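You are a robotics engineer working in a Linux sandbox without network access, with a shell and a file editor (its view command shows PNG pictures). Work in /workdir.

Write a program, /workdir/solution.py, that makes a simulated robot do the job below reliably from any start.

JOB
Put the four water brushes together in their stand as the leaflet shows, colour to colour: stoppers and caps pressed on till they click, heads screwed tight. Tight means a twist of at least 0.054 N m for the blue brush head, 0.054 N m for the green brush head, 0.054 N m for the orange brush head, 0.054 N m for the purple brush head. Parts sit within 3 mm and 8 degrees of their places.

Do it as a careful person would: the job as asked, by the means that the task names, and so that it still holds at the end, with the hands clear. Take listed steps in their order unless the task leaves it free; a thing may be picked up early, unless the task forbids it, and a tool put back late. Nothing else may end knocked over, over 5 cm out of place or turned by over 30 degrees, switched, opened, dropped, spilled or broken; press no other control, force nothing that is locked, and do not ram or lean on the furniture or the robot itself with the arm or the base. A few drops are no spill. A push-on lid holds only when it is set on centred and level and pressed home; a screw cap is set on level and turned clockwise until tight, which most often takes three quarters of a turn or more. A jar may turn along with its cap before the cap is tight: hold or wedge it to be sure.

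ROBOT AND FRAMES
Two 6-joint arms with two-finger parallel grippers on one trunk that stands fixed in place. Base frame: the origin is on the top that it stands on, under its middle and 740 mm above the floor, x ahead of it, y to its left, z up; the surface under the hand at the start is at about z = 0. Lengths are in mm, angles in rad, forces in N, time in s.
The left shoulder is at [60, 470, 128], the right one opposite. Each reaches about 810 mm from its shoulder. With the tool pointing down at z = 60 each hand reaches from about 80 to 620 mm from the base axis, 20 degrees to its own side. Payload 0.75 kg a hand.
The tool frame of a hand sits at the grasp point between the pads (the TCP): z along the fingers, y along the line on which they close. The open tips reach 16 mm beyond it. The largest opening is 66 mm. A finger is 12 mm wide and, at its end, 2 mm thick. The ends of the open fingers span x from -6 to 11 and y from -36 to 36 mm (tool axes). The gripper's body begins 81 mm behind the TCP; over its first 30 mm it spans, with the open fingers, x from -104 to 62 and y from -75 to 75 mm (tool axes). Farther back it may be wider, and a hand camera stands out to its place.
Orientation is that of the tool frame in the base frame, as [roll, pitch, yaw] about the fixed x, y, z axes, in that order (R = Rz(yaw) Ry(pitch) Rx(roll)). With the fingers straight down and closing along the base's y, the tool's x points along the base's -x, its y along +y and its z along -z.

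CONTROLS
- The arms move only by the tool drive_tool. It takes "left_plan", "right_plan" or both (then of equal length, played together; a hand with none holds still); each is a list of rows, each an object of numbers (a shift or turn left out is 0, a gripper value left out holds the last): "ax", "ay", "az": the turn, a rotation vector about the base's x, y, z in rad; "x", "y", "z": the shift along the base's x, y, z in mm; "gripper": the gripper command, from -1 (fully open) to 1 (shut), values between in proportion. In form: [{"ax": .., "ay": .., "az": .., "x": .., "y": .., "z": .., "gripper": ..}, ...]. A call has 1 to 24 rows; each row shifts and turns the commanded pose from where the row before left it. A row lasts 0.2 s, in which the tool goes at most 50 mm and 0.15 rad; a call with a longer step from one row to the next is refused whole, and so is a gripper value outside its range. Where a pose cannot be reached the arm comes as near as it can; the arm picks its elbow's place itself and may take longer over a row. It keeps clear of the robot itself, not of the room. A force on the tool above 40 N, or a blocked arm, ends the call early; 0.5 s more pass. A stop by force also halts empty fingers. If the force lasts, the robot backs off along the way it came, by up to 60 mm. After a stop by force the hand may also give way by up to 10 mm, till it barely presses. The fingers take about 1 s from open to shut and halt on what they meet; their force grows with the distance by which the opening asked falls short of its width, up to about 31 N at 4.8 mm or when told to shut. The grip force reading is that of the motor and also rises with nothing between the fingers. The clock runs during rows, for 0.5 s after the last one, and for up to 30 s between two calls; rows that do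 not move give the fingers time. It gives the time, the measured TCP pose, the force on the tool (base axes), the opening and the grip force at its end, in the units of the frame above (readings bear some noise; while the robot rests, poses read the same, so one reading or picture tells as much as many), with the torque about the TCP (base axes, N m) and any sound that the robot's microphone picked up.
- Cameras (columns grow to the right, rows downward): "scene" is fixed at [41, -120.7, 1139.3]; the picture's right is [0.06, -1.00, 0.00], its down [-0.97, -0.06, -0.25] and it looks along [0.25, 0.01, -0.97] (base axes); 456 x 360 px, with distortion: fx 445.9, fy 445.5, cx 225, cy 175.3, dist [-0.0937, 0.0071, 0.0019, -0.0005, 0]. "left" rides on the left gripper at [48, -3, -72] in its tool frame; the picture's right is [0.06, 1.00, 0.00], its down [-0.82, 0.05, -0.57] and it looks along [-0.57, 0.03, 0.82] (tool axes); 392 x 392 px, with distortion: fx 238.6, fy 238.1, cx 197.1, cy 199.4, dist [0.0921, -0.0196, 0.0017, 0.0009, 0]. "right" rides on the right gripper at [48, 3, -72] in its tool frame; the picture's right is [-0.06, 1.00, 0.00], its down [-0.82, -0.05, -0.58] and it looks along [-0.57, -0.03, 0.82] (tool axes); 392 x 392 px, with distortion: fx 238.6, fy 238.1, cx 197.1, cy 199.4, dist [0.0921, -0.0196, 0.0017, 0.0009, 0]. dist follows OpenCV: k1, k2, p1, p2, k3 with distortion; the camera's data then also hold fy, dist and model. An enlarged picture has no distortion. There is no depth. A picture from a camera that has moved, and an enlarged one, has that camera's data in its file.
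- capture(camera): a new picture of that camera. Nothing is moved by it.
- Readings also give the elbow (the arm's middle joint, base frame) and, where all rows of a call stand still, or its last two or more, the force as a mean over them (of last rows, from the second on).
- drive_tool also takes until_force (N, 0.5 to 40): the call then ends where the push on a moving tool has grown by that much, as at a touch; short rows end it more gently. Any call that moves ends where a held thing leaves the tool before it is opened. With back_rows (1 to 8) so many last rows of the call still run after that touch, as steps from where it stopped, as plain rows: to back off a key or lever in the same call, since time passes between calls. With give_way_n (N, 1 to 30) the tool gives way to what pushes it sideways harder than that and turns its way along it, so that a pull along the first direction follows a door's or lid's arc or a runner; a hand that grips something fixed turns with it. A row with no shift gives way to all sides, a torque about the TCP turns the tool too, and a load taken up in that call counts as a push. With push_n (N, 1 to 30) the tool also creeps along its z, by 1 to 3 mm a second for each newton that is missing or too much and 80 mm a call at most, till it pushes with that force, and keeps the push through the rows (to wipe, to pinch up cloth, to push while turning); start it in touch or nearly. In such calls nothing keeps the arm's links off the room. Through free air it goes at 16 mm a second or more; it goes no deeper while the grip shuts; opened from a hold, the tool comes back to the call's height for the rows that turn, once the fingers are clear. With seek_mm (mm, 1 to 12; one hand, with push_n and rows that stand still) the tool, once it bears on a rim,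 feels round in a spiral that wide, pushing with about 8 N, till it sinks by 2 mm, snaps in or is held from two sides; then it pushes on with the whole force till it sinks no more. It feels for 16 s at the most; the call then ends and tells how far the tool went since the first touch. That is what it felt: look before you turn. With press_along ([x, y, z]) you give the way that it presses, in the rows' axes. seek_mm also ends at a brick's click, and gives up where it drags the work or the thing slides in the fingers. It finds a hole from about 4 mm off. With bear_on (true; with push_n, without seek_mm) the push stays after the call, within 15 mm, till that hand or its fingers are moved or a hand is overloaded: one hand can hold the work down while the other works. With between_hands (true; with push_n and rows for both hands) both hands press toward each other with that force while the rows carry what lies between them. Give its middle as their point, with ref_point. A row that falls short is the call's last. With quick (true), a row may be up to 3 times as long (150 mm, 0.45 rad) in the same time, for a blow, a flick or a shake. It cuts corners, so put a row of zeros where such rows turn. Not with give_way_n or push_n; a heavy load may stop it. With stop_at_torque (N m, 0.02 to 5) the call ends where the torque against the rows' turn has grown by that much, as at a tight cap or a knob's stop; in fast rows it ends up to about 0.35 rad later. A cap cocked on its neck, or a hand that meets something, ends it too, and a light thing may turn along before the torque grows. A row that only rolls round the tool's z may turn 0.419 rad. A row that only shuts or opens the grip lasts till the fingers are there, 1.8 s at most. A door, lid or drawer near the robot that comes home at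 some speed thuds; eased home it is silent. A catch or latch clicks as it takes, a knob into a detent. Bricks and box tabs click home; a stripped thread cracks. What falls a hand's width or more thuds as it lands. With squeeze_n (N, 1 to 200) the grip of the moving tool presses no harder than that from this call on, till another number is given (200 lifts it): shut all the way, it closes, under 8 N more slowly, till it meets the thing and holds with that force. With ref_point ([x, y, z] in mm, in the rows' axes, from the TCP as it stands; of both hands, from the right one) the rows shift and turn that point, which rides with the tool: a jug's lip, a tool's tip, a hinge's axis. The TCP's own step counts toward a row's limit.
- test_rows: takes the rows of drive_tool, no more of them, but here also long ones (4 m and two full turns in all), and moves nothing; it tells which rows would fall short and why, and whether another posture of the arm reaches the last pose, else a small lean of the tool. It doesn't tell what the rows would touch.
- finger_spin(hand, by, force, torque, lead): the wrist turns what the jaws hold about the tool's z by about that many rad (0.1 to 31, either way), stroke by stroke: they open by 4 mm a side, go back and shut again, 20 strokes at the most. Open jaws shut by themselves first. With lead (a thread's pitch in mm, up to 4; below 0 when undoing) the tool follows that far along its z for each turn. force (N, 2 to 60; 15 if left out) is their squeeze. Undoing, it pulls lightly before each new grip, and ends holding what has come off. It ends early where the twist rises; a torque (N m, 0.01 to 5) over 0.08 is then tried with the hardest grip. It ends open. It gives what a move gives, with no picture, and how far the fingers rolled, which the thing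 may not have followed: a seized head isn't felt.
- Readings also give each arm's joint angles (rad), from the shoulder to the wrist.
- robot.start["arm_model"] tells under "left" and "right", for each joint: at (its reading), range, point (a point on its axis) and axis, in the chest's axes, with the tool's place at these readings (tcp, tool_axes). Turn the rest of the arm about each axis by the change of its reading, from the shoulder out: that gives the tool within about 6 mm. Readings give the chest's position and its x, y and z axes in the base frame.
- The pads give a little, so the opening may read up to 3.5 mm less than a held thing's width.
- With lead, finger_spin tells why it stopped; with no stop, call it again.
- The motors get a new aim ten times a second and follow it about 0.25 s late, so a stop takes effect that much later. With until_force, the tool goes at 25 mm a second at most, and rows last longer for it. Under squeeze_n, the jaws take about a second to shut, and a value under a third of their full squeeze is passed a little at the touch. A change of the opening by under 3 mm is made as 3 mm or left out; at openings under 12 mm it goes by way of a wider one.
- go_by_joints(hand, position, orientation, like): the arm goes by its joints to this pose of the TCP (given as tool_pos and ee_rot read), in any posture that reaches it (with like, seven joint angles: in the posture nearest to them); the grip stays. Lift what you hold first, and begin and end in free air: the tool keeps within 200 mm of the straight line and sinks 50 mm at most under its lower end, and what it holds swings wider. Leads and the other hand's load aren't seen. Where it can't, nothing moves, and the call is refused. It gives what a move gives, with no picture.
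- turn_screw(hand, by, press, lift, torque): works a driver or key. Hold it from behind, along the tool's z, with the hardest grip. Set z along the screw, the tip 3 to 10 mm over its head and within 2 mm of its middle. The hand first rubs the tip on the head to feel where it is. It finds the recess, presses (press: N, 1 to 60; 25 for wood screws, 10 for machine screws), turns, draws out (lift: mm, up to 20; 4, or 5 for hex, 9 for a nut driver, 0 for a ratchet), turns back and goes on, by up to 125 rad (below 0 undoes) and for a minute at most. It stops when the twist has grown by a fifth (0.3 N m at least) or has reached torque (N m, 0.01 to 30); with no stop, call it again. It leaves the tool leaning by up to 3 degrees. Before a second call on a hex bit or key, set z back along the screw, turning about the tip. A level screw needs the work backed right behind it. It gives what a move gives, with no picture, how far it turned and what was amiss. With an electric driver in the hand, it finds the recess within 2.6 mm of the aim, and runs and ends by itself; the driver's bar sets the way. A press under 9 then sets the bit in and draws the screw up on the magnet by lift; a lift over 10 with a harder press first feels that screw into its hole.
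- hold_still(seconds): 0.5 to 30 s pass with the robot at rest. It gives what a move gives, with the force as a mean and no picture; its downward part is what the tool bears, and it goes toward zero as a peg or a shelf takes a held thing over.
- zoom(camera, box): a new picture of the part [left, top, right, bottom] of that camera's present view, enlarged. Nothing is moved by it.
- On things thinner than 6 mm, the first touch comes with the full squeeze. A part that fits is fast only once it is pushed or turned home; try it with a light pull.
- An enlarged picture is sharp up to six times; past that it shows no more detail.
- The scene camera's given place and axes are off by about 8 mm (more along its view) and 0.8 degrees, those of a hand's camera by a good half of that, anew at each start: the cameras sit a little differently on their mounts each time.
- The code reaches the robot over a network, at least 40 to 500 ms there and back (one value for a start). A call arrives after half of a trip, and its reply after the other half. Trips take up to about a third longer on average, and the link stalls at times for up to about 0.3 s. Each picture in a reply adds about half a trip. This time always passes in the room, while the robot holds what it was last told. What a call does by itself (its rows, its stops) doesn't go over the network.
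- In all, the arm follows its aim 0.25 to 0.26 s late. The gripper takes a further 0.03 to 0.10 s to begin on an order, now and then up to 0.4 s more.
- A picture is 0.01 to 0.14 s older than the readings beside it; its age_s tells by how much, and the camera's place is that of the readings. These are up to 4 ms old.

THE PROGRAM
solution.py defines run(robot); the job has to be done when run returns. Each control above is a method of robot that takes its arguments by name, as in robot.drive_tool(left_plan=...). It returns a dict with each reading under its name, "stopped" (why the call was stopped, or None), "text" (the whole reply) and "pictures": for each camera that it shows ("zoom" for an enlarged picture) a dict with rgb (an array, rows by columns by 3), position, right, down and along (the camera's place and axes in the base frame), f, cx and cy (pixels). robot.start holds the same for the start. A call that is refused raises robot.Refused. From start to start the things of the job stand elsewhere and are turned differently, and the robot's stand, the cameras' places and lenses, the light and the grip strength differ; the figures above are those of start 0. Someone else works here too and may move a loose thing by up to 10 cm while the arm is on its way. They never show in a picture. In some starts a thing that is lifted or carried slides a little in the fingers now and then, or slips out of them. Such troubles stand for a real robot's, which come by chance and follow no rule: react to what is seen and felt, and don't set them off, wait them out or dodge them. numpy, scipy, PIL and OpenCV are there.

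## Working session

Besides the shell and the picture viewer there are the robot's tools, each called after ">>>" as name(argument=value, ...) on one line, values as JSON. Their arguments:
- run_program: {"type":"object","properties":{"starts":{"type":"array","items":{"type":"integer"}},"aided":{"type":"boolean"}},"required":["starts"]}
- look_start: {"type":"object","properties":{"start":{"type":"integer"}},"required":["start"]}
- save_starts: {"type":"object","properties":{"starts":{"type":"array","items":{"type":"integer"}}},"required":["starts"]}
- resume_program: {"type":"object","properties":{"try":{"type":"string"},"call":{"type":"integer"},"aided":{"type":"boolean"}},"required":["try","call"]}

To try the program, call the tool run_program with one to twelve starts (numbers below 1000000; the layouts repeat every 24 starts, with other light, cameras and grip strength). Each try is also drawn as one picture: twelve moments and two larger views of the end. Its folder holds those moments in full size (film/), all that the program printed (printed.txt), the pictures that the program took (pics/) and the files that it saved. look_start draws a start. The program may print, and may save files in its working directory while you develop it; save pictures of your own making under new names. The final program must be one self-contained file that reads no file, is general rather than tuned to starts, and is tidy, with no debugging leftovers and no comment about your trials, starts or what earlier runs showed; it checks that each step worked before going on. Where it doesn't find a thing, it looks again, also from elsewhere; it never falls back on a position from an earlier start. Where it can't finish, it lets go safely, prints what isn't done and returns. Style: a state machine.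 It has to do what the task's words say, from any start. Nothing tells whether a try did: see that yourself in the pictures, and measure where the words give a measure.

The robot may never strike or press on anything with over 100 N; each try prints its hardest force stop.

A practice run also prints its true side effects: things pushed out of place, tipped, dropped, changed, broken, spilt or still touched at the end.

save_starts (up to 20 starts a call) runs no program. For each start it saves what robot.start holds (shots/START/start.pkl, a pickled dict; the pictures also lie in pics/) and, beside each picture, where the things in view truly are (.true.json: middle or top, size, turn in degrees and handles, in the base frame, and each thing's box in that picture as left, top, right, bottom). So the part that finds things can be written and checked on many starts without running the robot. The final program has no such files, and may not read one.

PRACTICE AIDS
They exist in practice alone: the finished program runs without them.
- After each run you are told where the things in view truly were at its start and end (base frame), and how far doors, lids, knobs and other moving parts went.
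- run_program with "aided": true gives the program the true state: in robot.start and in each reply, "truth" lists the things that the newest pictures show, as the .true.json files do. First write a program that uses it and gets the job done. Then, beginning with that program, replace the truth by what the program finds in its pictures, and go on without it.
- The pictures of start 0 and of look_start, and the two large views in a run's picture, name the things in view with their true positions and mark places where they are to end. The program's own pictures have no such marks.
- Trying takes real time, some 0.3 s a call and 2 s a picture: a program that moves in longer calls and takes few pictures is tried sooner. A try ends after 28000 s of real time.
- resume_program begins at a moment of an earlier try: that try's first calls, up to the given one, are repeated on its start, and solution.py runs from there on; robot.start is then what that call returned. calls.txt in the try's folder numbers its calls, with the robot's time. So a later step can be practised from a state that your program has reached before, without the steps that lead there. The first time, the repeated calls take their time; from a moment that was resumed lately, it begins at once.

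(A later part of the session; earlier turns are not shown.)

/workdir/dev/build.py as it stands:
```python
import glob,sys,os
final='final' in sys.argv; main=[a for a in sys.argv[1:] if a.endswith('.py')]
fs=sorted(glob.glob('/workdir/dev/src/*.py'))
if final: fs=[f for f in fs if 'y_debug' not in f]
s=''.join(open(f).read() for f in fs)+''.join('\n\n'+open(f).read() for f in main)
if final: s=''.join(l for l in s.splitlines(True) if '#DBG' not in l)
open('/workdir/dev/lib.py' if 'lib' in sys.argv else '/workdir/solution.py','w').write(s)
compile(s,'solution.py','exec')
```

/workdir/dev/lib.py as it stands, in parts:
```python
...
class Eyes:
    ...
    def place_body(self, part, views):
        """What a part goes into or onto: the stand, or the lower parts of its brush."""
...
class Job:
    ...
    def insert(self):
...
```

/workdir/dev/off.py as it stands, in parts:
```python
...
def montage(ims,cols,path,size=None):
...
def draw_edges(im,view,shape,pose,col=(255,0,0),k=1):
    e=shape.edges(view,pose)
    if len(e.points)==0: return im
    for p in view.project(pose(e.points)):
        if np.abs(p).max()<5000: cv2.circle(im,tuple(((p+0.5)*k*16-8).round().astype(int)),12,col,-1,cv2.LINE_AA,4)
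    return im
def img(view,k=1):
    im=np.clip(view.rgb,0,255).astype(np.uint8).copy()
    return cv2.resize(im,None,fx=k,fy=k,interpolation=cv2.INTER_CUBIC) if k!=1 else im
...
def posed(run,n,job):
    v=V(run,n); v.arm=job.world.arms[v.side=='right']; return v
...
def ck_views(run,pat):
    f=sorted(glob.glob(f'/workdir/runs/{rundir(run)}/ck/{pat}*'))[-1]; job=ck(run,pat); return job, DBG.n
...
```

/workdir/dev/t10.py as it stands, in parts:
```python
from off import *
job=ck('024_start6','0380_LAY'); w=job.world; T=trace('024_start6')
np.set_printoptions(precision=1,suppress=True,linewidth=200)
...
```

```bash
cd /workdir; cat dev/src/e_world.py dev/src/g_plans.py
```

```text
# ---------------------------------------------------------------- what the arms must keep clear of

def box_distance(points, low, high):
    beyond = np.maximum(np.array(low) - points, points - np.array(high))
    return norm(np.maximum(beyond, 0), axis=1) + np.minimum(beyond.max(1), 0)


def rod_distances(points, starts, ends):
    """Distances of points (rows) from line segments (columns)."""
    span = ends - starts
    offset = points[:, None] - starts
    t = np.clip((offset * span).sum(2) / ((span ** 2).sum(1) + 1e-9), 0, 1)
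    return norm(offset - t[..., None] * span, axis=2)


def prism_distance(out, up):
    """The distance from an upright body, given how far points are outside its outline and above its top."""
    return np.hypot(np.maximum(out, 0), np.maximum(up, 0)) + np.minimum(np.maximum(out, up), 0)


HAND_BALLS = np.array(
    [(x, y, -85, 15) for x in (-11, 11) for y in (-64, -40, -14, 14, 40, 64)]
    + [(50, 0, -82, 14), (32, 0, -86, 10), (-52, 0, -120, 18), (-12, 0, -112, 33), (0, 0, -150, 44), (0, 0, -197, 42)]
    + [(x, y, z, 19) for x, z in ((-102, -110), (-80, -120)) for y in (-11, 11)], float)


def finger_balls(opening):
    """The fingers' surfaces as small balls (x, y, z, radius) in the tool frame."""
    rows = []
    for z in (15.5, 12, 8, 4, 0, -6, -13, -21, -30, -40, -52, -64):
        back = np.interp(z, (-64, -40, 0, 16), (-22, -26, -8, -1.5))
        front = np.interp(z, (-64, -40, 0, 16), (26, 31, 11, 6.5))
        thick = np.interp(z, (-64, -40, -20, 0, 16), (27, 26, 19, 10, 2))
        r = 0.5 if z > 10 else min(0.3 * thick, 6)
        margin = np.clip((4 - z) / 10, 0, 4)
        rows += [(x, side * (opening / 2 + y), z, r + margin) for side in (1, -1) for y in (r, thick - r)
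                 for x in (back + r, (back + front) / 2, front - r)]
    return np.array(rows)


class World:
    """The room, which is fixed, and the things on the table as far as they are known."""
    BACK_WALL, SIDE_WALL = 665.0, -612.0
    OTHER_WORK = (((230, 378, 0), (720, 1500, 40)), ((450, 450, 0), (720, 1500, 270)))

    def __init__(self):
        self.stand_shape, self.board_shape, self.leaflet_shape = StandShape(), BoardShape(), LeafletShape()
        self.stand = None
        self.board = None
        self.leaflet = None
        self.parts = {(kind, colour): Part(kind, colour) for kind in KINDS for colour in COLOURS}
        self.arms = []
        self.floor = 70.0

    def known(self):
        return [part for part in self.parts.values() if part.pose is not None]

    def loose(self):
        return [part for part in self.known() if not part.placed]

    def below(self, part):
        """The parts of the same brush that go on before it."""
        return [self.parts[kind, part.colour] for kind in KINDS[:KINDS.index(part.kind)]]

    def hole(self, colour):
        return self.stand * Pose(p=(StandShape.HOLE_X[colour], 0, StandShape.FLOOR))

    def seat(self, part):
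        """Its pose in the finished brush."""
        barrel = self.parts["barrel", part.colour]
        base = barrel.pose if barrel.placed and barrel is not part else self.hole(part.colour)
        return base * Pose(p=SEAT[part.kind] * Z)

    def neighbours(self, part, within):
        """The loose parts that lie near one, the nearest first."""
        balls = part.balls(part.pose)
        gaps = {other: (other.distance(balls[:, :3]) - balls[:, 3]).min() for other in self.loose() if other is not part}
        return sorted((other for other in gaps if gaps[other] < within), key=gaps.get)

    def nearest_arm(self, point):
        return min(self.arms, key=lambda arm: norm(point - arm.chain.shoulder))

    def stack(self, parts):
        """The shape of parts that stand on each other, in the frame of the lowest."""
        base = parts[0].pose.inverse()
        pieces = [(base * part.pose)(piece) for part in parts for piece in part.pieces]
        return Shape(parts[0].colour, pieces, parts[0].seams, StandShape.TOP + 2)

    def move_brush(self, colour, pose):
        """Gives a barrel a new pose; what sits on it goes along."""
        change = pose * self.parts["barrel", colour].pose.inverse()
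        for part in self.known():
            if part.placed and part.colour == colour:
                part.pose = change * part.pose

    def move_stand(self, pose):
        change, self.stand = pose * (self.stand or pose).inverse(), pose
        for part in self.known():
            if part.placed:
                part.pose = change * part.pose

    def height_of(self, part, pose):
        """How far a part's underside is above the table or the board."""
        rings = [pose(piece).reshape(-1, 40, 3) for piece in part.pieces]
        return min(ring[:, 2].min() - self.level_at(ring.mean(0)) for piece in rings for ring in piece)

    def rested(self, part, pose, eye):
        """A pose from a single view, moved along the line of sight till it is not below the ground."""
        sight = part.centre(pose) - eye
        return pose.shifted(sight * np.clip(-self.height_of(part, pose), 0, 8) / sight[2])

    def level_at(self, point):
        """The height of what a point of the table is covered with."""
        on_board = self.board is not None and (np.abs(self.board.local(point)[:2]) < (95, 80)).all()
        return BoardShape.TOP if on_board else 0.0

    def leaflet_distance(self, points):
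        pose, half = (self.leaflet, LeafletShape.HALF + 8) if self.leaflet else (flat_pose(420, 0, 0), 340)
        x, y, z = pose.local(points).T
        front = z * np.sin(LeafletShape.LEAN) - x * np.cos(LeafletShape.LEAN)
        return np.maximum(np.maximum(front, z - LeafletShape.HEIGHT), np.abs(y) - half) - 3

    def distance(self, points, arm, skip=()):
        """How far points are from the nearest thing other than the given arm and the skipped things."""
        x, y, z = points.T
        back = max(self.BACK_WALL, self.leaflet(self.leaflet_shape.corners)[:, 0].max() if self.leaflet else 0)
        found = [back - x, y - self.SIDE_WALL, self.leaflet_distance(points), prism_distance(np.hypot(x, y) - 54, z - 62)]
        found += [box_distance(points, *box) for box in self.OTHER_WORK]
        if "table" not in skip:
            found.append(z - self.floor)
        if self.stand and "stand" not in skip:
            found += [box_distance(self.stand.local(points), low - 20 * Z, high) for low, high in (StandShape.BLOCK, StandShape.PLATE)]
        if self.board and "board" not in skip:
            found.append(self.board_shape.distance(self.board.local(points)))
        rods = [((0, 0, 60), (0, 0, 130), 42), ((0, 0, 130), (-110, 0, 800), 36)]
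        for other in self.arms:
            u, v = np.abs(points - other.chain.shoulder)[:, :2].T
            plate = np.maximum(np.maximum(u, v) - 103, (u + v) / np.sqrt(2) - 99.5)
            found += [prism_distance(plate, z - 12), prism_distance(np.hypot(u, v) - 66, z - 80)]
            if other is not arm and "arms" not in skip:
                rods += other.rods()
        starts, ends, radii = (np.array(column, float) for column in zip(*rods))
        found.append((rod_distances(points, starts, ends) - radii).min(1))
        low, high = points.min(0) - 130, points.max(0) + 130
        found += [part.distance(points) for part in self.known()
                  if part not in skip and (part.pose.p > low).all() and (part.pose.p < high).all()]
        return np.min(found, 0)

    def clearance(self, arm, q, opening=None, skip=(), load=True):
        """The least gap between the arm at true joint angles q, with its load, and anything else."""
        tool, joints, axes = arm.chain.links(q)
        shoulder, elbow, wrist = joints[1:4]
        balls = np.vstack([arm.hand_balls(opening)] + ([arm.load.balls(arm.load.grip)] if load and arm.load else []))
        hand = tool(balls[:, :3])
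        forearm = wrist + np.outer((0.17, 0.33, 0.55, 0.78, 1.0), elbow - wrist)
        upper = shoulder + np.outer((0.65, 1.0), 0.962 * (elbow - shoulder) - 0.191 * np.cross(axes[1], elbow - shoulder))
        gaps = self.distance(np.vstack([hand, forearm, upper]), arm, skip) - np.r_[balls[:, 3], 42, 42, 32, 32, 44, 32, 32]
        own = rod_distances(hand, np.array([shoulder - 60 * Z, shoulder]), np.array([shoulder + 30 * Z, elbow]))
        return float(min(gaps.min(), (own - [88, 40] - balls[:, 3:]).min()))

    def table_view(self, view):
        """The view without the things that bear colours but are no loose parts."""
        things = [self.stand(box_corners(StandShape.BLOCK[0] + 6 * Z, StandShape.BLOCK[1])),
                  box_corners((230, 420, 0), (720, 1500, 40)), box_corners((-200, -900, 0), (800, self.SIDE_WALL, 300))]
        if self.leaflet:
            things.append(self.leaflet(self.leaflet_shape.corners))
        things += [corners for part in self.known() if part.placed for corners in part.corners()]
        return view.without(things, 2)

    def view_of(self, view, point, wanted=()):
        """The view without what hides the wanted parts at a point, or has their colour."""
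        far = view.camera.local(point)[2]
        things = [finger for arm in self.arms if arm is not view.arm for finger in arm.fingers()]
        for part in wanted[:1]:
            things += [self.stand(mark) for mark in self.stand_shape.marks(part.colour, self.stand.local(view.camera.p))]
        for other in self.parts.values():
            where = other.where()
            if other not in wanted and where is not None:
                if any(other.colour == part.colour for part in wanted) or view.camera.local(other.centre(where))[2] < far - 8:
                    things += other.corners(where)
        return view.without(things)


# ---------------------------------------------------------------- planning how to hold and set a part

PAD_MIDDLE = 2.5
HOVER = 45.0
DROP = 4.0


class Hold:
    """A way of holding a part.

    height: where on the part the pads are. tilt: by how much the fingers point down when the part is upright.
    side: 1 with the camera below the fingers then, -1 with the camera above.
    way: the fingers close across the part, across a barrel's narrow way, or from end to end.
    """
    SETTING_HEIGHTS = {"barrel": (50, 62, 74), "stopper": (16,), "head": (15, 20), "cap": (28, 37)}
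    SETTING_TILTS = ((1, 30, 0.0), (1, 22, 0.3), (1, 12, 0.9), (1, 2, 1.6), (-1, 44, 1.2), (-1, 30, 1.8), (-1, 15, 2.4),
                     (1, 60, 1.0), (1, 90, 1.2))
    MOVING_HEIGHTS = {"barrel": (44, 62, 26, 76, 12), "stopper": (13.5, 3), "head": (15, 20, 7, 32.5), "cap": (23, 37, 8)}

    def __init__(self, part, height, tilt, side, way, cost):
        self.part, self.height, self.tilt, self.side, self.way, self.cost = part, height, tilt, side, way, cost
        across = 2 * (float(part.width_at(np.array(float(height)))) or part.radius)
        self.width = {"across": across, "narrow": 16.0, "endwise": part.length}[way]

    @classmethod
    def every(cls, part, heights, tilts):
        ways = ("across", "narrow") if part.kind == "barrel" else ("across",)
        return [cls(part, height, rad(tilt), side, way, cost + 0.4 * k)
                for k, height in enumerate(heights[part.kind]) for side, tilt, cost in tilts for way in ways]

    @classmethod
    def for_setting(cls, part):
        """Holds from which a part can be put in its place."""
        return sorted(cls.every(part, cls.SETTING_HEIGHTS, cls.SETTING_TILTS), key=lambda hold: hold.cost)

    @classmethod
    def for_moving(cls, part):
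        """Holds that are good enough for laying a part elsewhere."""
        holds = cls.every(part, cls.MOVING_HEIGHTS, [(side, tilt, abs(tilt) / 30) for side in (1, -1) for tilt in range(-45, 46, 15)])
        if part.kind in ("stopper", "cap"):
            holds += [cls(part, part.length / 2, 0.0, side, "endwise", 0.6) for side in (1, -1)]
        return sorted(holds, key=lambda hold: hold.cost)

    def grip(self, depth):
        """The part's pose in the tool frame, with the pads' middle at a depth along the fingers."""
        if self.way == "endwise":
            R = frame_along(self.side * Y, X)
        else:
            R = frame_along([-self.side * np.cos(self.tilt), 0, -np.sin(self.tilt)], Y) @ rot_z(np.pi / 2 * (self.way == "narrow"))
        return Pose(R, np.array([PAD_MIDDLE, 0, depth]) - self.height * R[:, 2])


class Take:
    """A planned grasp: the arm, the hold, the posture at the part and the one above it."""

    def __init__(self, arm, hold, pose, grip, opening, posture, above, cost):
        self.arm, self.hold, self.pose, self.grip, self.opening = arm, hold, pose, grip, opening
        self.posture, self.above, self.cost = posture, above, cost
        self.direct = False


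def spun(pose, angle):
    return Pose(pose.R @ rot_z(angle), pose.p)


def awkwardness(arm, q, tried=()):
    """A cost for postures in which the arm moves badly (wrist or elbow straight, joints near their ends) or was tried before."""
    return (4 * max(0, 0.55 - abs(q[4])) + 3 * max(0, 0.8 - q[2]) + 3 * max(0, 0.35 - arm.chain.room(q))
            + 0.1 * abs(q[3]) + 0.3 * (q[4] < 0)
            + 2.5 * sum(other is arm and np.abs(before - q).max() < 0.2 for other, before in tried))


def postures_with_lift(arm, tool, lift):
    """Pairs of postures at a pose and a shift away from it, between which the arm can glide."""
    for q in arm.chain.postures(tool, 0.12):
        away = arm.chain.nearest(tool.shifted(lift), q)
        if away is not None and arm.chain.room(away) > 0.08 and away[2] > 0.36:
            if min(abs(q[4]), abs(away[4])) > 0.22 and np.abs(away - q).max() < 0.6:
                yield q, away


class Planner:
    NO_WAY = 20.0

    def __init__(self, world):
        self.world = world

    @staticmethod
    def spins(part, pose):
        """Turns about the part's axis from which the fingers may come, each with a cost."""
        if part.kind == "barrel":
            return [(0.0, 0.0), (np.pi, 0.0)]
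        if abs(pose.axis[2]) > 0.75:
            return [(a, 0.0) for a in rad(np.arange(0, 360, 30))]
        level = np.arctan2(-pose.R[2, 0], pose.R[2, 1])
        return [(level + half + rad(lean), abs(lean) / 25) for lean in (0, 12, -12, 24, -24, 36, -36, 48, -48) for half in (0, np.pi)]

    def take(self, arm, hold, pose):
        """The best way in which an arm can get a hold on a part that has a pose, or None."""
        world, part, best = self.world, hold.part, None
        loose = world.loose()
        support = world.floor + world.level_at(pose(hold.height * Z))
        for spin, cost in self.spins(part, pose):
            if best and best.cost < hold.cost + cost + 0.1:
                break
            tool = spun(pose, spin) * hold.grip(0).inverse()
            if tool.axis[2] > -0.6:
                continue
            for opening, cramp, least in ((hold.width + 9, 0.0, 6.0), (hold.width + 4.5, 0.6, 6.0), (hold.width + 4.5, 1.2, 12.5)):
                tips = tool([(x, y * (opening / 2 + 1), 16) for x in (-1.5, 6.5) for y in (1, -1)])
                depth = max(least, (support + 1.3 - tips[:, 2].min()) / -tool.axis[2])
                if depth > 13.6 or (best and best.cost < hold.cost + cost + cramp):
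                    continue
                for q, above in postures_with_lift(arm, tool.shifted(-depth * tool.axis), HOVER * Z):
                    if world.clearance(arm, q, opening, [part, "arms", *loose], False) < 0.2:
                        continue
                    gap = world.clearance(arm, q, opening, [part, "arms", "table", "board"], False)
                    total = hold.cost + cost + cramp + awkwardness(arm, q, part.tried) + 0.25 * max(0, 3 - gap) + 2.5 * max(0, -gap)
                    if gap > -3 and (not best or total < best.cost) and world.clearance(arm, above, opening, [part, "arms"], False) > 10:
                        best = Take(arm, hold, spun(pose, spin), hold.grip(depth), opening, q, above, total)
        return best

    def settings(self, arm, part, grip):
        """(cost, posture at the seat, posture above it) for setting a held part in its place, the best first."""
        world, found = self.world, []
        seat = world.seat(part)
        opening = 2 * part.radius + 8
        skip = [part, "arms", *world.below(part)]
        for angle in rad(np.arange(0, 360, 180 if part.kind == "barrel" else 15)):
            tool = spun(seat, angle) * grip.inverse()
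            rest = DROP * (part.kind == "barrel")
            for q, above in postures_with_lift(arm, tool.shifted(rest * Z), (ENTRY[part.kind] - rest + 35) * Z):
                found.append((awkwardness(arm, q, part.tried) + awkwardness(arm, above), q, above))
        clear = []
        for cost, q, above in sorted(found, key=lambda item: item[0]):
            if clear and cost > clear[0][0]:
                break
            gap = world.clearance(arm, q, opening, skip, False)
            if gap > 2 and world.clearance(arm, above, opening, skip, False) > 12:
                clear = sorted(clear + [(cost + 0.08 * max(0, 12 - gap), q, above)], key=lambda item: item[0])
        return clear

    def direct(self, part, pose, known):
        """The best grasp from which a part can go straight to its place, or None; known keeps the costs of setting."""
        best = None
        for (k, hold), arm in itertools.product(enumerate(Hold.for_setting(part)), self.world.arms):
            least = best.cost if best else self.NO_WAY
            if hold.cost + known.get((k, arm), 0) < least and (take := self.take(arm, hold, pose)):
                if (k, arm) not in known:
                    known[k, arm] = min([s[0] for s in self.settings(arm, part, hold.grip(11))], default=np.inf)
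                take.cost, take.direct = take.cost + known[k, arm], True
                best = take if take.cost < least else best
        return best

    def indirect(self, part):
        """The best grasp for laying a part elsewhere, or None; its cost is that of the grasp that is to follow."""
        takes, known = [], {}
        for hold, arm in itertools.product(Hold.for_moving(part), self.world.arms):
            if sum(take.cost < hold.cost for take in takes) < 5 and (take := self.take(arm, hold, part.pose)):
                takes.append(take)
        best = None
        for take in sorted(takes, key=lambda take: take.cost)[:5]:
            laying, take.cost = self.aside(take.arm, part, take.grip, part.centre(), known)
            if laying and (not best or take.cost < best.cost - 1):
                best = take
            if best and best.cost < 4:
                break
        return best

    def grasp(self, part):
        """The grasp to use for a loose part whose turn it is, or None."""
        direct = self.direct(part, part.pose, {})
        if direct and direct.cost < 4.5 + 2 * part.moves:
            return direct
        indirect = self.indirect(part)
        return indirect if indirect and (not direct or indirect.cost < direct.cost - 1) else direct

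    def free_spots(self, part, near):
        """Places on the table with room for a part, the nearest first."""
        spots = np.array(list(itertools.product(np.arange(130, 500, 36.0), np.arange(-420, 341, 36.0), [8.0])))
        room = self.world.distance(spots, None, [part, "table", "arms"])
        cost = norm(spots - near, axis=1) / 150 + np.maximum(0, 110 - room) / 25 + np.abs(spots[:, 0] - 300) / 120
        order = np.argsort(cost)
        return spots[order[room[order] > part.length / 2 + 18]]

    def laying(self, arm, part, grip, spot, yaw):
        """(pose, posture above) for laying a held part down, or None."""
        pose, opening = part.lying(spot, yaw), max(2 * part.radius, abs(grip.axis[1]) * part.length) + 8
        spins = rad(np.arange(0, 360, 90 if part.kind == "barrel" else 15))
        tool = min((spun(pose, a) * grip.inverse() for a in spins), key=lambda tool: tool.axis[2])
        balls, underside = arm.hand_balls(opening), np.vstack(part.corners(tool * grip))[:, 2].min()
        lowest = min(underside, (tool(balls[:, :3])[:, 2] - balls[:, 3]).min())
        if underside - lowest > 9:
            return None
        tool = tool.shifted((0.8 - lowest) * Z)
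        for q, above in postures_with_lift(arm, tool, HOVER * Z):
            if awkwardness(arm, q, part.tried) < 1.5 and self.world.clearance(arm, q, opening, [part, "arms", "table"], False) > 12:
                return tool * grip, above
        return None

    def aside(self, arm, part, grip, near, known):
        """A way of laying a held part down, or None, and the cost of bringing it from there to its place."""
        best, least = None, np.inf
        for count, spot in enumerate(self.free_spots(part, near)[:140]):
            for yaw in rad(np.arange(0, 360, 45)):
                if laying := self.laying(arm, part, grip, spot, yaw):
                    take = self.direct(part, part.lying(spot, yaw), known)
                    cost = take.cost if take else self.NO_WAY
                    best, least = (laying, cost) if cost < least else (best, least)
            if least < 2 + 0.1 * count:
                break
        return best, least

    def from_above(self, part, height, point, lift, leans):
        """(arm, posture, posture above) for bringing the tool down along a set part's axis, the best first.

        The given point of the tool is to be at that height on the part. The last joint is left at its middle.
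        """
        found, target = [], part.pose(height * Z)
        for arm, lean in itertools.product(self.world.arms, rad(leans)):
            outward = unit((target - arm.chain.shoulder) * [1, 1, 0])
            R = frame_along(np.tan(lean) * outward - part.pose.axis, -outward)
            tool = Pose(R, target - R @ point)
            for q in arm.chain.postures(tool, 0.12):
                for slant in (0, 0.1, 0.2):
                    back = np.tan(lean + slant) * outward
                    above = arm.chain.nearest(Pose(frame_along(back - Z, -outward), tool.p + lift * Z), q)
                    if above is not None and above[2] > 0.36:
                        found.append((awkwardness(arm, q, part.tried) + 12 * lean + 3 * slant, arm, q, above))
                        break
        return [item[1:] for item in sorted(found, key=lambda item: item[0])]

    def sweep(self, arm, q, part):
        """The widest clear range of the last joint round a head, as turns about the tool's z."""
        angles, skip = np.linspace(-2.6, 2.6, 27), ["arms", part, *self.world.below(part)]
        clear = [self.world.clearance(arm, np.r_[q[:5], a * arm.chain.sign[5]], 28, skip) > -4 for a in angles]
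        runs = [[a for a, _ in run] for free, run in itertools.groupby(zip(angles, clear), lambda item: item[1]) if free]
        best = max(runs, key=len, default=[0.0])
        return best[0], best[-1]
```

```bash
cd /workdir; cat dev/src/f_arm.py
```

```text
# ---------------------------------------------------------------- one arm

class Trouble(Exception):
    """A step did not work out; the state machine decides what follows."""


class StandMoved(Trouble):
    """The stand is not where it was."""


class Arm:
    """An arm, with what is known about the gap between its readings and its true pose.

    'Motor' angles are those that the readings give; 'true' angles are those of the links.
    """
    ERROR_SPREAD = np.r_[[0.02, 0.012, 0.012, 0.04, 0.04, 0.04], [0.001, 0.002, 0.008, 0.008], [4.0] * 3, [0.007] * 3]
    GIVE = np.array([2.5, 2.5, 2.3, 9.5, 9.5, 20.0]) / 1000
    FRICTION = np.array([4.2, 2.4, 2.4, 1.8, 1.6, 4.0]) / 1000
    GEAR_FRICTION = 0.46

    def __init__(self, robot, side, world):
        start = robot.start
        self.robot, self.side, self.world = robot, side, world
        self.chain = Chain(start["arm_model"][side], start["chest position"])
        self.errors = np.zeros(len(self.ERROR_SPREAD))
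        self.other = None
        self.load = None
        self.sounds = ""
        self.ball_cache = {}
        self.read(start)
        picture = start["pictures"][side]
        self.lens = {key: picture[key] for key in ("f", "cx", "cy", "dist")}
        self.frame = np.array(picture["rgb"].shape[1::-1], float)
        self.mount = self.chain.forward(self.motor).inverse() * self.camera_pose(picture)
        self.command = self.motor - self.droop(self.motor)
        self.bias = np.zeros(6)
        self.swinging = False

    @staticmethod
    def camera_pose(picture):
        U, _, V = np.linalg.svd(np.array([picture["right"], picture["down"], picture["along"]], float).T)
        return Pose(U @ V, picture["position"])

    def read(self, reply):
        side = self.side
        tool = Pose(Rotation.from_euler("xyz", reply[side + "_ee_rot"]).as_matrix(), reply[side + "_tool_pos"])
        self.motor = self.chain.blend(tool, np.delete(np.array(reply[side + "_joint angles"], float), 2), 0.0007)
        self.opening = float(reply[side + "_opening"])
        self.force = np.array(reply.get(side + "_mean force", reply[side + "_contact_force"]), float)
        self.reply = reply

    # -- calibrated model

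    def offsets(self, q, errors=None):
        errors = self.errors if errors is None else errors
        return errors[:6] + np.r_[0, errors[6:10], 0] * self.chain.weight_torque(q)

    def true_angles(self, motor=None):
        motor = self.motor if motor is None else motor
        return motor + self.offsets(motor)

    def motor_angles(self, q):
        return q - self.offsets(q - self.errors[:6])

    def tool(self):
        return self.chain.forward(self.true_angles())

    def camera_mount(self, errors=None):
        return self.mount.nudged((self.errors if errors is None else errors)[10:])

    def camera(self, motor, errors):
        return self.chain.forward(motor + self.offsets(motor, errors)) * self.camera_mount(errors)

    # -- shape

    def hand_balls(self, opening=None):
        key = round(self.opening if opening is None else opening)
        if key not in self.ball_cache:
            self.ball_cache[key] = np.vstack([finger_balls(key), HAND_BALLS + [0, 0, 0, 4]])
        return self.ball_cache[key]

    def fingers(self):
        return [self.tool()(finger) for finger in finger_outline(self.opening)]

    def rods(self):
        tool, joints, _ = self.chain.links(self.true_angles())
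        return [(joints[1], joints[2], 75), (joints[2], joints[3], 50), (joints[3], tool.p, 50),
                (tool([0, -60, -85]), tool([0, 60, -85]), 35), (tool([50, 0, -85]), tool([-100, 0, -115]), 35)]

    # -- pictures

    def look(self, points=None, margin=0.0):
        """A picture of the hand camera: all of its view, or enlarged to the given points."""
        if self.swinging:
            self.call("hold_still", seconds=0.5)
        box = np.r_[0, 0, self.frame]
        if points is not None:
            local = (self.tool() * self.camera_mount()).local(points)
            flat = local[:, :2] / np.maximum(local[:, 2:], 1.0)
            pixels = flat * (1 + self.lens["dist"][0] * np.minimum((flat ** 2).sum(1, keepdims=True), 1.5))
            pixels = np.clip(pixels * self.lens["f"] + [self.lens["cx"], self.lens["cy"]], 0, self.frame)
            half = np.ptp(pixels, axis=0).max() / 2 + margin * self.lens["f"] / max(local[:, 2].mean(), 40)
            half = np.clip(half, self.frame.min() / 12, self.frame.min() / 2)
            middle = np.clip((pixels.min(0) + pixels.max(0)) / 2, half, self.frame - half)
            box = np.r_[middle - half, middle + half]
        reply = self.robot.zoom(camera=self.side, box=[int(round(v)) for v in box])
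        picture = reply["pictures"]["zoom"]
        self.motor = self.chain.blend(self.camera_pose(picture) * self.mount.inverse(), self.motor, 0.002)
        view = View(picture, self.tool() * self.camera_mount(), self.tool(), self.opening)
        view.arm, view.motor = self, self.motor.copy()
        DBG.view(view, picture, reply)  #DBG
        return view

    # -- motion

    def call(self, name, **arguments):
        reply = getattr(self.robot, name)(**arguments)
        self.read(reply)
        lines = reply["text"].splitlines()
        self.sounds += "".join(line for line in lines if line.startswith("heard"))
        reply["stopped"] = reply["stopped"] or next((line for line in lines if "out of reach" in line), None)
        self.swinging = name == "go_by_joints"
        DBG.call(self, name, arguments, reply)  #DBG
        return reply

    def droop(self, motor):
        return self.GIVE * self.chain.weight_torque(motor)

    def friction(self, motor):
        return self.FRICTION + self.GEAR_FRICTION * np.abs(self.droop(motor))

    def forget_command(self):
        """After the robot has moved its aim by itself, takes the aim to be that of an arm at rest."""
        self.command, self.bias = self.motor - self.droop(self.motor), np.zeros(6)

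    def swing(self, q):
        """Goes by the joints to true angles q, to within the joints' friction."""
        motor = self.motor_angles(q)
        command = np.clip(motor - self.droop(motor), self.chain.low + 0.01, self.chain.high - 0.01)
        tool = self.chain.forward(command)
        try:
            reply = self.call("go_by_joints", hand=self.side, position=tool.p.tolist(),
                              orientation=Rotation.from_matrix(tool.R).as_euler("xyz").tolist(),
                              like=np.insert(command, 2, 0).tolist())
        except self.robot.Refused:
            DBG.say("crawl", self.side, self.command, command)  #DBG
            reply = self.crawl(command)
        if reply["stopped"] or np.abs(self.motor - motor).max() > 0.12:
            DBG.say("short by", self.motor - motor)  #DBG
            self.forget_command()
            raise Trouble(f"a move fell short ({reply['stopped']})")
        self.command, self.bias = command, np.zeros(6)

    def crawl(self, command):
        """Goes the straight way in joint space by rows."""
        count = 1 + int(np.abs(command - self.command) @ [20, 20, 16, 9, 9, 8])
        path = np.linspace(self.command, command, count + 1)[1:]
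        for stretch in np.array_split(path, 1 + count // 23):
            reply = self.play(stretch)
            if reply["stopped"] or np.abs(self.motor - stretch[-1]).max() > 0.3:
                break
        return reply

    def play(self, commands, **options):
        """Sends joint commands as rows; the last row rests."""
        poses = [self.chain.forward(q) for q in [self.command, *commands]]
        rows = [dict(zip(("x", "y", "z", "ax", "ay", "az"), np.r_[b.p - a.p, turn_of(b.R @ a.R.T)].tolist()))
                for a, b in zip(poses, poses[1:])]
        reply = self.call("drive_tool", **{self.side + "_plan": rows + [{"x": 0}]}, **options)
        self.command = commands[-1]
        if reply["stopped"]:
            self.forget_command()
        return reply

    def glide(self, goal, pace=40.0, free=True, **options):
        """Moves the tool straight to a pose at pace mm/s; each joint's command leads by its friction."""
        start, q = self.tool(), self.true_angles()
        step = start.step_to(goal)
        count = int(np.clip(np.ceil(max(norm(step[:3]) / (0.2 * pace), norm(step[3:]) / 0.06)) + 1, 2, 22))
        path = [self.motor]
        for t in np.arange(1, count + 1) / count:
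            q = self.chain.nearest(start.nudged(step * (1.5 * t - 0.5 * t ** 3)), q)
            if q is None:
                raise Trouble("a pose is out of reach")
            path.append(self.motor_angles(q))
        commands, way = [], np.zeros(6)
        for before, now in zip(path, path[1:]):
            moving = np.abs(now - before) > 0.0008 / count
            way = np.where(moving, np.sign(now - before), way)
            commands.append(now - self.droop(now) + self.bias + way * self.friction(now))
        reply = self.play(commands, **options)
        if free:
            if reply["stopped"]:
                raise Trouble(f"a move was stopped ({reply['stopped']})")
            self.bias += 0.5 * np.clip(path[-1] - self.motor, -0.008, 0.008) * (way != 0)
        return reply

    def settle(self, goal, point, across, upward, tries=6):
        """Glides until a point of the tool is that near to its place, sideways and in height."""
        for k in range(tries + 1):
            miss = goal(point) - self.tool()(point)
            DBG.miss.append((k, miss))  #DBG
            if norm(miss[:2]) < across * (1 + 0.15 * k) and abs(miss[2]) < upward and norm(self.tool().step_to(goal)[3:]) < 0.02:
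                return True
            if k < tries:
                self.glide(goal)
        return False

    def push(self, goal, point, force):
        """Aims at a pose and, beyond it, as far as makes a point bear on what it touches with a force."""
        q = self.chain.nearest(goal, self.true_angles())
        if q is None:
            raise Trouble("a pose is out of reach")
        motor = self.motor_angles(q)
        torque = self.chain.jacobian(q).T @ np.r_[force, np.cross(point - goal.p, force)] / 1000
        command = motor - self.droop(motor) + self.GIVE * torque + np.tanh(torque / 0.5) * self.FRICTION
        steps = np.linspace(self.command, command, 7)[1:]
        return self.play([*steps, command])

    def relax(self):
        """Takes the strain out of the joints."""
        self.play(np.linspace(self.command, self.motor - self.droop(self.motor), 4)[1:])

    def draw_back(self, shifts):
        """Glides by that one of the shifts which leaves the most room, up to what a swing needs."""
        tool, q, best, most = self.tool(), self.true_angles(), shifts[0], -np.inf
        for shift in shifts:
            there = self.chain.nearest(tool.shifted(shift), q)
            if there is not None and self.chain.room(there) > 0.03 and there[2] > 0.34 and np.abs(there - q).max() < 0.7:
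                room = min(self.world.clearance(self, there), 30)
                best, most = (shift, room) if room > most + 2 else (best, most)
        self.glide(tool.shifted(best), 50, free=False)

    def twist(self, angle, step, **options):
        """Rolls the hand about its z by the last joint alone; returns how far it went and why it stopped."""
        start, roll = self.motor[5], np.eye(6)[5] * self.chain.sign[5]
        rows = min(23, int(np.ceil(abs(angle) / step)))
        reply = self.play([self.command + roll * a for a in np.linspace(0, angle, rows + 1)[1:]], **options)
        return (self.motor[5] - start) * roll[5], reply["stopped"]

    def set_opening(self, opening):
        if abs(opening - self.opening) > 1.5:
            self.call("drive_tool", **{self.side + "_plan": [{"gripper": float(np.clip(1 - opening / 33, -1, 1))}]})

    def shut(self, force):
        self.call("drive_tool", **{self.side + "_plan": [{"gripper": 1.0}, {"x": 0}, {"x": 0}]}, squeeze_n=force)

    def way_is_clear(self, start, goal, gap):
        """Whether the straight way in joint space keeps the gap, or as much of it as its ends have."""
        ends = [self.chain.forward(q).p for q in (start, goal)]
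        own = [self.world.clearance(self, q) for q in (start, goal)]
        steps = int(np.ceil(np.abs((goal - start) * [550, 550, 450, 220, 220, 120]).sum() / 22))
        for t in sorted(np.arange(1, steps) / steps, key=lambda t: abs(t - 0.5)):
            q = start + t * (goal - start)
            p = self.chain.forward(q).p
            need = min([gap] + [0.65 * o - 1 + 0.006 * gap * norm(p - end) for o, end in zip(own, ends)])
            if self.world.clearance(self, q) < need:
                return False
        return True

    def lifted(self, q, height):
        """A posture above q, drawn in towards the shoulder where it has to be."""
        tool = self.chain.forward(q)
        inward = unit((self.chain.shoulder - tool.p) * [1, 1, 0])
        for draw in (0, 40, 90, 150):
            found = self.chain.nearest(tool.shifted(height * Z + draw * inward), q)
            if found is not None and self.chain.room(found) > 0.03 and self.world.clearance(self, found) > 15:
                return found
        return None

    def route(self, goal, gap):
        """Postures to go through, the goal last, or None."""
        start = self.true_angles()
        if self.way_is_clear(start, goal, gap):
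            return [goal]
        ups, downs = ([v for v in (self.lifted(q, h) for h in (70, 150, 240)) if v is not None] for q in (start, goal))
        middles = [v for v in (self.lifted((start + goal) / 2, h) for h in (60, 140, 240)) if v is not None]
        hubs = [np.r_[q[0], -0.35, 1.55, q[3:]] for q in ((start + goal) / 2, goal, start)]
        known = {}

        def clear(a, b):
            key = (id(a), id(b))
            if key not in known:
                known[key] = self.way_is_clear(a, b, gap)
            return known[key]

        options = itertools.chain(([v] for v in middles + ups + downs + hubs), itertools.product(ups, downs),
                                  itertools.product(ups, hubs, downs))
        for vias in options:
            way = [start, *vias, goal]
            if all(self.world.clearance(self, v) > 15 for v in vias) and all(map(clear, way, way[1:])):
                return way[1:]
        return None

    def travel(self, goals):
        """Goes to the first of the given postures that it can get to."""
        for goal in itertools.islice(goals, 6):
            if way := self.route(goal, 34) or self.route(goal, 22) or self.route(goal, 12):
                for q in way:
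                    self.swing(q)
                return
        raise Trouble("no clear way")

    def visit(self, goals):
        """Travels after the other arm has made room."""
        self.other.park()
        self.travel(goals)

    def effort(self, q):
        return float(np.abs(q - self.true_angles()) @ [1, 1, 1, 0.45, 0.45, 0.3] + 0.25 * abs(q[3]))

    def look_postures(self, target, distance, directions, raised=0.3, rolls=range(0, 360, 30), gap=25):
        """Clear postures in which the camera looks at a target, best first.

        directions: (way of looking, cost) pairs. raised: how far above the picture's middle the target is.
        """
        mount, found = self.camera_mount().inverse(), []
        for direction, cost in directions:
            for roll in rolls:
                R = frame_along(direction, X) @ rot_z(rad(roll)) @ rot_x(-raised)
                tool = Pose(R, target - distance * unit(direction)) * mount
                found += [(cost + self.effort(q), q) for q in self.chain.postures(tool, 0.15)]
        for _, q in sorted(found, key=lambda item: item[0]):
            if self.world.clearance(self, q) > gap:
                yield q

    def park(self):
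        """Moves the arm out of the other one's way."""
        home = np.array([0.12, -0.3, 1.65, 0, 1.75, 0.1])
        if np.abs(self.true_angles() - home)[:3].max() > 0.1:
            self.travel([home])


def downward(most, cost=2.0):
    """Ways of looking down, with a cost that grows with the slant."""
    return [(-Z, 0.0)] + [(rot_z(a) @ rot_y(s) @ -Z, cost * s) for s in np.arange(0.2, most + 0.01, 0.2)
                          for a in rad(np.arange(0, 360, 45))]


class Calibration:
    """Fits the joint and camera errors of both arms, and the stand's pose, to sightings of the stand."""

    def __init__(self, world):
        self.world = world
        self.sightings = []
        self.places = []

    def add(self, view, fit, moved=False):
        if moved or not self.places:
            self.places.append(np.r_[fit.pose.p[:2], yaw_of(fit.pose)])
        floor = np.diag(np.repeat([0.3, 0.0012], 3) ** 2)
        covariance = np.linalg.inv(fit.information + np.diag(np.repeat([30, 0.2], 3) ** -2.0)) + floor
        whiten = np.linalg.cholesky(np.linalg.inv(covariance)).T
        self.sightings.append((view.arm, view.motor, view.camera.inverse() * fit.pose, whiten, len(self.places) - 1))

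    def update(self, view, fit):
        """Takes in a sighting; one that does not agree with the others shows that the stand was moved."""
        self.add(view, fit)
        if self.solve()[-1] > 14 and len(self.sightings) > 3:
            DBG.say("stand moved?", self.solve())  #DBG
            self.sightings.pop()
            self.add(view, fit, moved=True)
            self.solve()

    def misfits(self, x):
        arms = self.world.arms
        n = len(Arm.ERROR_SPREAD)
        errors = {arm: x[i * n:(i + 1) * n] * Arm.ERROR_SPREAD for i, arm in enumerate(arms)}
        places = [flat_pose(*place) for place in x[2 * n:].reshape(-1, 3)]
        return np.array([whiten @ (arm.camera(motor, errors[arm]) * seen).step_to(places[place])
                         for arm, motor, seen, whiten, place in self.sightings])

    def solve(self):
        """Returns how badly each sighting agrees with the result, in standard deviations."""
        arms, n = self.world.arms, len(Arm.ERROR_SPREAD)

        def residuals(x):
            misfits = self.misfits(x)
            soften = (1 + (misfits ** 2).sum(1, keepdims=True) / 30) ** -0.4
            return np.r_[(misfits * soften).ravel(), x[:2 * n]]

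        x = np.concatenate([arm.errors / Arm.ERROR_SPREAD for arm in arms] + self.places)
        x = least_squares(residuals, x, x_scale="jac", ftol=1e-4, max_nfev=25).x
        for i, arm in enumerate(arms):
            arm.errors = x[i * n:(i + 1) * n] * Arm.ERROR_SPREAD
        self.places = list(x[2 * n:].reshape(-1, 3))
        self.world.move_stand(flat_pose(*self.places[-1]))
        return norm(self.misfits(x), axis=1)
```

```bash
cd /workdir/dev; cat bench.py; cat rs.sh tr.sh lw.sh; cat ed.py; ls
```

```text
"""bench.py RUN : measure_held on the last two views before each INSERT / line-up trouble"""
from off import *
import multiprocessing, lib
def cases(R):
    for run in sorted(glob.glob(f'/workdir/runs/{R}_start*')):
        run=os.path.basename(run); prev=None
        for f in sorted(glob.glob(f'/workdir/runs/{run}/ck/*.pkl'),key=os.path.getmtime):
            b=os.path.basename(f)[:-4]
            if prev and prev.endswith('LINE_UP'): yield run,b,prev
            prev=b
def one(case):
    run,b,prev=case; out=[]
    DBG.say=lambda *a: out.append(a)
    job0,n0=ck_views(run,prev); job,n=ck_views(run,b); p=job.part
    if n-n0<2 or not p.holder: return None
    vs=[posed(run,k,job) for k in (n0+1,n0+2)]
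    if vs[0].arm is not p.holder: return None
    for v in vs: v.arm.motor=v.motor; v.arm.opening=v.d['opening']
    p.grip=job0.part.grip
    try: job.eyes.measure_held(p,vs)
    except Trouble as t: pass
    a=[o for o in out if o[0]=='held'][-1]
    return (run[9:],b,p.name,a[1],a[2],a[5],a[6],a[3],a[7])
if __name__=='__main__':
    cv2.setNumThreads(1)
    with multiprocessing.Pool(8) as P: r=[x for x in P.map(one,list(cases(sys.argv[1]))) if x]
    pickle.dump(r,open('/tmp/bench.pkl','wb'))
    for kind in KINDS:
        for col in ('blue',None,'orange'):
            q=[x for x in r if x[2].endswith(kind) and (x[2].startswith(col) if col else x[2].startswith(('green','purple')))]
            h=np.array([x[3] for x in q]); pl=np.array([x[5] for x in q])
            if len(q): print(kind,col,len(q),'held %.2f min %.2f'%(h.mean(),h.min()),'place %.2f min %.2f'%(pl.mean(),pl.min()))
    with np.printoptions(precision=1,suppress=True):
        for x in r:
            if min(x[3],x[5])<0.55: print(*x[:3],'%.2f %d %.2f %d'%x[3:7],x[7],x[8][:3])
#!/bin/bash
# rs.sh run call-prefix [extra main files]
f=$(ls /workdir/runs/$1*/ck/$2* | head -1); echo "RESUME = '$f'" > /workdir/dev/m_res.py; shift; shift
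cd /workdir/dev; python3 build.py m_res.py "$@"; echo $f
#!/bin/bash
# tr.sh run : troubles per start
for d in $(ls -d /workdir/runs/$1* | sort -t t -k3 -n); do echo "--- $(basename $d) $(tail -1 $d/log.txt | sed -e 's/.*(real/(real/') $(tail -1 $d/printed.txt 2>/dev/null | cut -c1-60)"
python3 - $d <<'PY'
import sys,re,itertools
st='';out=[]
for l in open(sys.argv[1]+'/log.txt'):
    m=re.match(r'\[(\d+)s c(\d+) v(\d+)\] (.*)',l)
    if not m: continue
    t=m.group(4)
    if t.startswith('=='): st=t[3:].split(' (real')[0]
    elif t.startswith(('TROUBLE','CRASH','stand moved')):
        w=st.split(); msg=t.replace('TROUBLE: ','').replace('the '+' '.join(w[1:]),'it')[:70]
        out.append((st+': '+msg,m.group(2)))
seen={}
for k,c in out: seen.setdefault(k,[]).append(c)
for k,c in seen.items(): print('  ',k,'@',','.join(c[:3]),f'x{len(c)}' if len(c)>3 else '')
PY
done
#!/bin/bash
# lw.sh run from to : log window by call number
f=$(ls -d /workdir/runs/$1 /workdir/runs/$1_* 2>/dev/null | head -1)
awk -v a=$2 -v b=$3 '{c=$2; sub("c","",c); if (c+0>=a && c+0<=b) print}' $f/log.txt | grep -v "stops so far" | grep -v "== \(CHOOSE\|RELEASE\|INSERT\|PRESS\|RECOVER\)" | sed -e 's/^\[[0-9]*s \(c[0-9]* v[0-9]*\)\]/\1/' -e 's/  */ /g' -e 's/ (real.*//' | cut -c1-${W:-170} | uniq
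def sub(path, old, new, n=1):
    path='/workdir/dev/src/'+[f for f in __import__('os').listdir('/workdir/dev/src') if f.startswith(path)][0]
    s=open(path).read(); assert s.count(old)>=1, (path, old); open(path,'w').write(s.replace(old,new,n))
__pycache__
ba1.py
ba2.py
ba3.py
bench.py
bench2.py
build.py
cal2.pkl
cal2.py
col1.py
col2.py
ed.py
fit1.py
fr1.py
fr2.py
fr3.py
furn.pkl
hd.py
kin.py
kreg.py
lg.sh
lib.py
lw.sh
m_fric.py
m_geo.py
m_res.py
m_stop.py
m_survey.py
m_t.py
m_x.py
mv.py
off.py
pl1.py
pl2.py
pr.py
rect1.py
rect2.py
rs.sh
sh.py
src
src_024
sv0.py
sv1.py
t1.py
t10.py
t11.py
t12.py
t13.py
t14.py
t2.py
t3.py
t4.py
t5.py
t6.py
t7.py
t8.py
t9.py
tr.sh
truth24.pkl
tw.py
vis0.py
```

```bash
cd /workdir/dev; cat off.py; python3 build.py lib; time python3 bench.py 024 2>&1 | tail -40
```

```text
"""offline helpers"""
import sys, glob, pickle, os
sys.path.insert(0,'/workdir/dev')
from lib import *
def load_view(path):
    d=pickle.load(open(path,'rb'))
    v=View(d['picture'],Pose(*d['camera']),Pose(*d['tool']),d['opening']); v.d=d; v.motor=d['motor']; v.side=d['side']; v.tag=d['tag']; v.path=path
    return v
def run_views(run,tag=None):
    vs=[load_view(p) for p in sorted(glob.glob(f'/workdir/runs/{run}/v/*.pkl'))]
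    return [v for v in vs if tag is None or v.tag==tag]
def montage(ims,cols,path,size=None):
    ims=[np.clip(i,0,255).astype(np.uint8) for i in ims]
    if size: ims=[cv2.resize(i,(size,size*i.shape[0]//i.shape[1]),interpolation=cv2.INTER_AREA if size<i.shape[1] else cv2.INTER_CUBIC) for i in ims]
    h=max(i.shape[0] for i in ims); w=max(i.shape[1] for i in ims); rows=(len(ims)+cols-1)//cols
    out=np.zeros((rows*h,cols*w,3),np.uint8)
    for k,i in enumerate(ims):
        if i.ndim==2: i=np.dstack([i]*3)
        out[k//cols*h:k//cols*h+i.shape[0],k%cols*w:k%cols*w+i.shape[1]]=i
    cv2.imwrite(path,out[...,::-1])
def draw_edges(im,view,shape,pose,col=(255,0,0),k=1):
    e=shape.edges(view,pose)
    if len(e.points)==0: return im
    for p in view.project(pose(e.points)):
        if np.abs(p).max()<5000: cv2.circle(im,tuple(((p+0.5)*k*16-8).round().astype(int)),12,col,-1,cv2.LINE_AA,4)
    return im
def img(view,k=1):
    im=np.clip(view.rgb,0,255).astype(np.uint8).copy()
    return cv2.resize(im,None,fx=k,fy=k,interpolation=cv2.INTER_CUBIC) if k!=1 else im
RUNS=['009_start0','009_start1']+[f'010_start{s}' for s in (2,5,9,13,18,21,22,23)]
class FakeRobot:
    def __init__(s,n): s.start=pickle.load(open(f'/workdir/shots/{n%24}/start.pkl','rb'))
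def offline(run):
    n=int(run.split('start')[1]); w=World(); rb=FakeRobot(n); w.arms=[Arm(rb,s,w) for s in('left','right')]
    return w
def reposed(v,w):
    arm=w.arms[v.side=='right']; tool=arm.chain.forward(arm.true_angles(v.motor))
    u=View(v.d['picture'],tool*arm.camera_mount(),tool,v.d['opening']); u.arm=arm; u.motor=v.motor; u.d=v.d; u.side=v.side; u.tag=v.tag; u.path=v.path
    return u
def calibrated(run):
    w=offline(run); c=pickle.load(open('/workdir/dev/cal2.pkl','rb'))[run]
    for a,e in zip(w.arms,c['errors']): a.errors=e
    w.stand=Pose(*c['stand']); w.truth=pickle.load(open(f'/workdir/runs/{run}/cal.pkl','rb'))['truth']
    return w
def ck(run, pat):
    import lib
    f=sorted(glob.glob(f'/workdir/runs/{rundir(run)}/ck/{pat}*'))[-1]
    class R:
        class Refused(Exception): pass
    job,state=lib.DBG.load(f,R()); return job
def rundir(run): return run if os.path.isdir('/workdir/runs/'+run) else os.path.basename(sorted(glob.glob(f'/workdir/runs/{run}*'))[0])
def V(run,n):
    v=load_view(f'/workdir/runs/{rundir(run)}/v/{n:04d}.pkl'); return v
def show(run,ns,cols=4,size=392,path='/workdir/my/m.png'):
    ims=[]
    for n in ns:
        v=V(run,n); im=img(v); cv2.putText(im,f'{n} {v.side[0]} {v.tag}',(3,14),0,0.45,(255,255,255),1); ims.append(im)
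    montage(ims,min(cols,len(ims)),path,size)
def trace(run):
    f=open(f'/workdir/runs/{rundir(run)}/trace.pkl','rb'); out=[]
    while True:
        try: out.append(pickle.load(f))
        except EOFError: return out
def posed(run,n,job):
    v=V(run,n); v.arm=job.world.arms[v.side=='right']; return v
def say_here():
    def say(*a):
        with np.printoptions(precision=1, suppress=True, linewidth=200): print(' '.join(f'{x:.2f}' if isinstance(x, float) else str(x) for x in a).replace('  ',' ').replace('  ',' '))
    DBG.say=say
def ck_views(run,pat):
    f=sorted(glob.glob(f'/workdir/runs/{rundir(run)}/ck/{pat}*'))[-1]; job=ck(run,pat); return job, DBG.n
def draw_found(v,shape,pose,reach=2,k=1,im=None):
    im=img(v,k) if im is None else im
    e=shape.edges(v,pose)
    if len(e.points)==0: return im
    e=e.only(v.sees(pose(e.points)[None])[0])
    if len(e.points)==0: return im
    px,nr=e.in_view(v,pose); f,g=find_edges(v,px,nr,e.colours,reach*v.scale(pose(e.points.mean(0))))
    for p,n_,ff,gg in zip(px,nr,f,g):
        P=lambda q:tuple(((q+0.5)*k*16-8).round().astype(int))
        cv2.circle(im,P(p),14,(255,0,0) if gg else (255,255,0),-1,cv2.LINE_AA,4)
        if gg: cv2.circle(im,P(p+n_*ff),14,(0,255,0),-1,cv2.LINE_AA,4)
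    return im
barrel blue 14 held 0.83 min 0.65 place 0.92 min 0.60
barrel None 52 held 0.90 min 0.79 place 0.81 min 0.00
barrel orange 35 held 0.88 min 0.60 place 0.90 min 0.19
stopper blue 18 held 0.92 min 0.82 place 0.88 min 0.73
stopper None 23 held 0.92 min 0.75 place 0.91 min 0.79
stopper orange 8 held 0.90 min 0.81 place 0.92 min 0.87
head blue 10 held 0.90 min 0.85 place 0.84 min 0.75
head None 20 held 0.91 min 0.78 place 0.91 min 0.78
head orange 8 held 0.93 min 0.87 place 0.93 min 0.88
cap blue 14 held 0.93 min 0.86 place 0.94 min 0.86
cap None 17 held 0.94 min 0.86 place 0.85 min 0.72
cap orange 5 held 0.93 min 0.81 place 0.85 min 0.81
6 0319_RECOVER green barrel 0.87 171 0.00 0 [-0.5 -0.2 -0.3 -0.3  0.3 -0.5] [0. 0. 0.]
6 0325_RECOVER green barrel 0.85 72 0.00 0 [-0.  -1.7 -0.3 -1.1 -0.2 -0.1] [0. 0. 0.]
6 0347_RECOVER green barrel 0.82 160 0.00 0 [-0.2  0.6  0.2  0.6 -0.  -0.5] [0. 0. 0.]
6 0408_RECOVER orange barrel 0.70 142 0.19 3 [-0.1 -2.7 -9.3 -1.   0.6  3.9] [-3.5 -1.8 -0.1]
6 0474_RECOVER green barrel 0.94 201 0.00 0 [-0.3 -0.7 -0.1 -1.  -0.  -0.6] [0. 0. 0.]
6 0518_RECOVER green barrel 0.94 204 0.00 0 [-0.3 -0.  -1.9 -0.1 -0.  -0. ] [0. 0. 0.]
6 0566_RECOVER green barrel 0.93 201 0.00 0 [-0.3 -0.3 -0.1 -0.5  0.  -0.8] [0. 0. 0.]
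real	0m13.133s
user	0m24.337s
sys	0m0.470s
```

```bash
cd /workdir/dev; cat > /tmp/t.py <<'E'
import sys; sys.path.insert(0,'/workdir/dev')
from off import *
run='024_start6'
import glob
fs=[os.path.basename(f)[:-4] for f in sorted(glob.glob(f'/workdir/runs/{run}/ck/*.pkl'),key=os.path.getmtime)]
ims=[]
for b in ('0319_RECOVER','0474_RECOVER'):
    prev=fs[fs.index(b)-1]
    job0,n0=ck_views(run,prev); job,n=ck_views(run,b); p=job.part
    vs=[posed(run,k,job) for k in (n0+1,n0+2)]
    for v in vs: v.arm.motor=v.motor; v.arm.opening=v.d['opening']
    print(job.world.stand_shape.filled,[q.name for q in job.world.parts.values() if q.placed])
    body=job.eyes.place_body(p,vs)
    for v in body.views:
        im=img(v); im=(im*(0.5+0.5*v.open[...,None])).astype(np.uint8)
        ims.append(draw_edges(im,v,body.shape,body.start))
montage(ims,4,'/workdir/my/m.png',392)
E
python3 /tmp/t.py
```

```text
{'purple', 'blue'} ['blue barrel', 'purple barrel']
{'purple', 'blue'} ['blue barrel', 'purple barrel']
```

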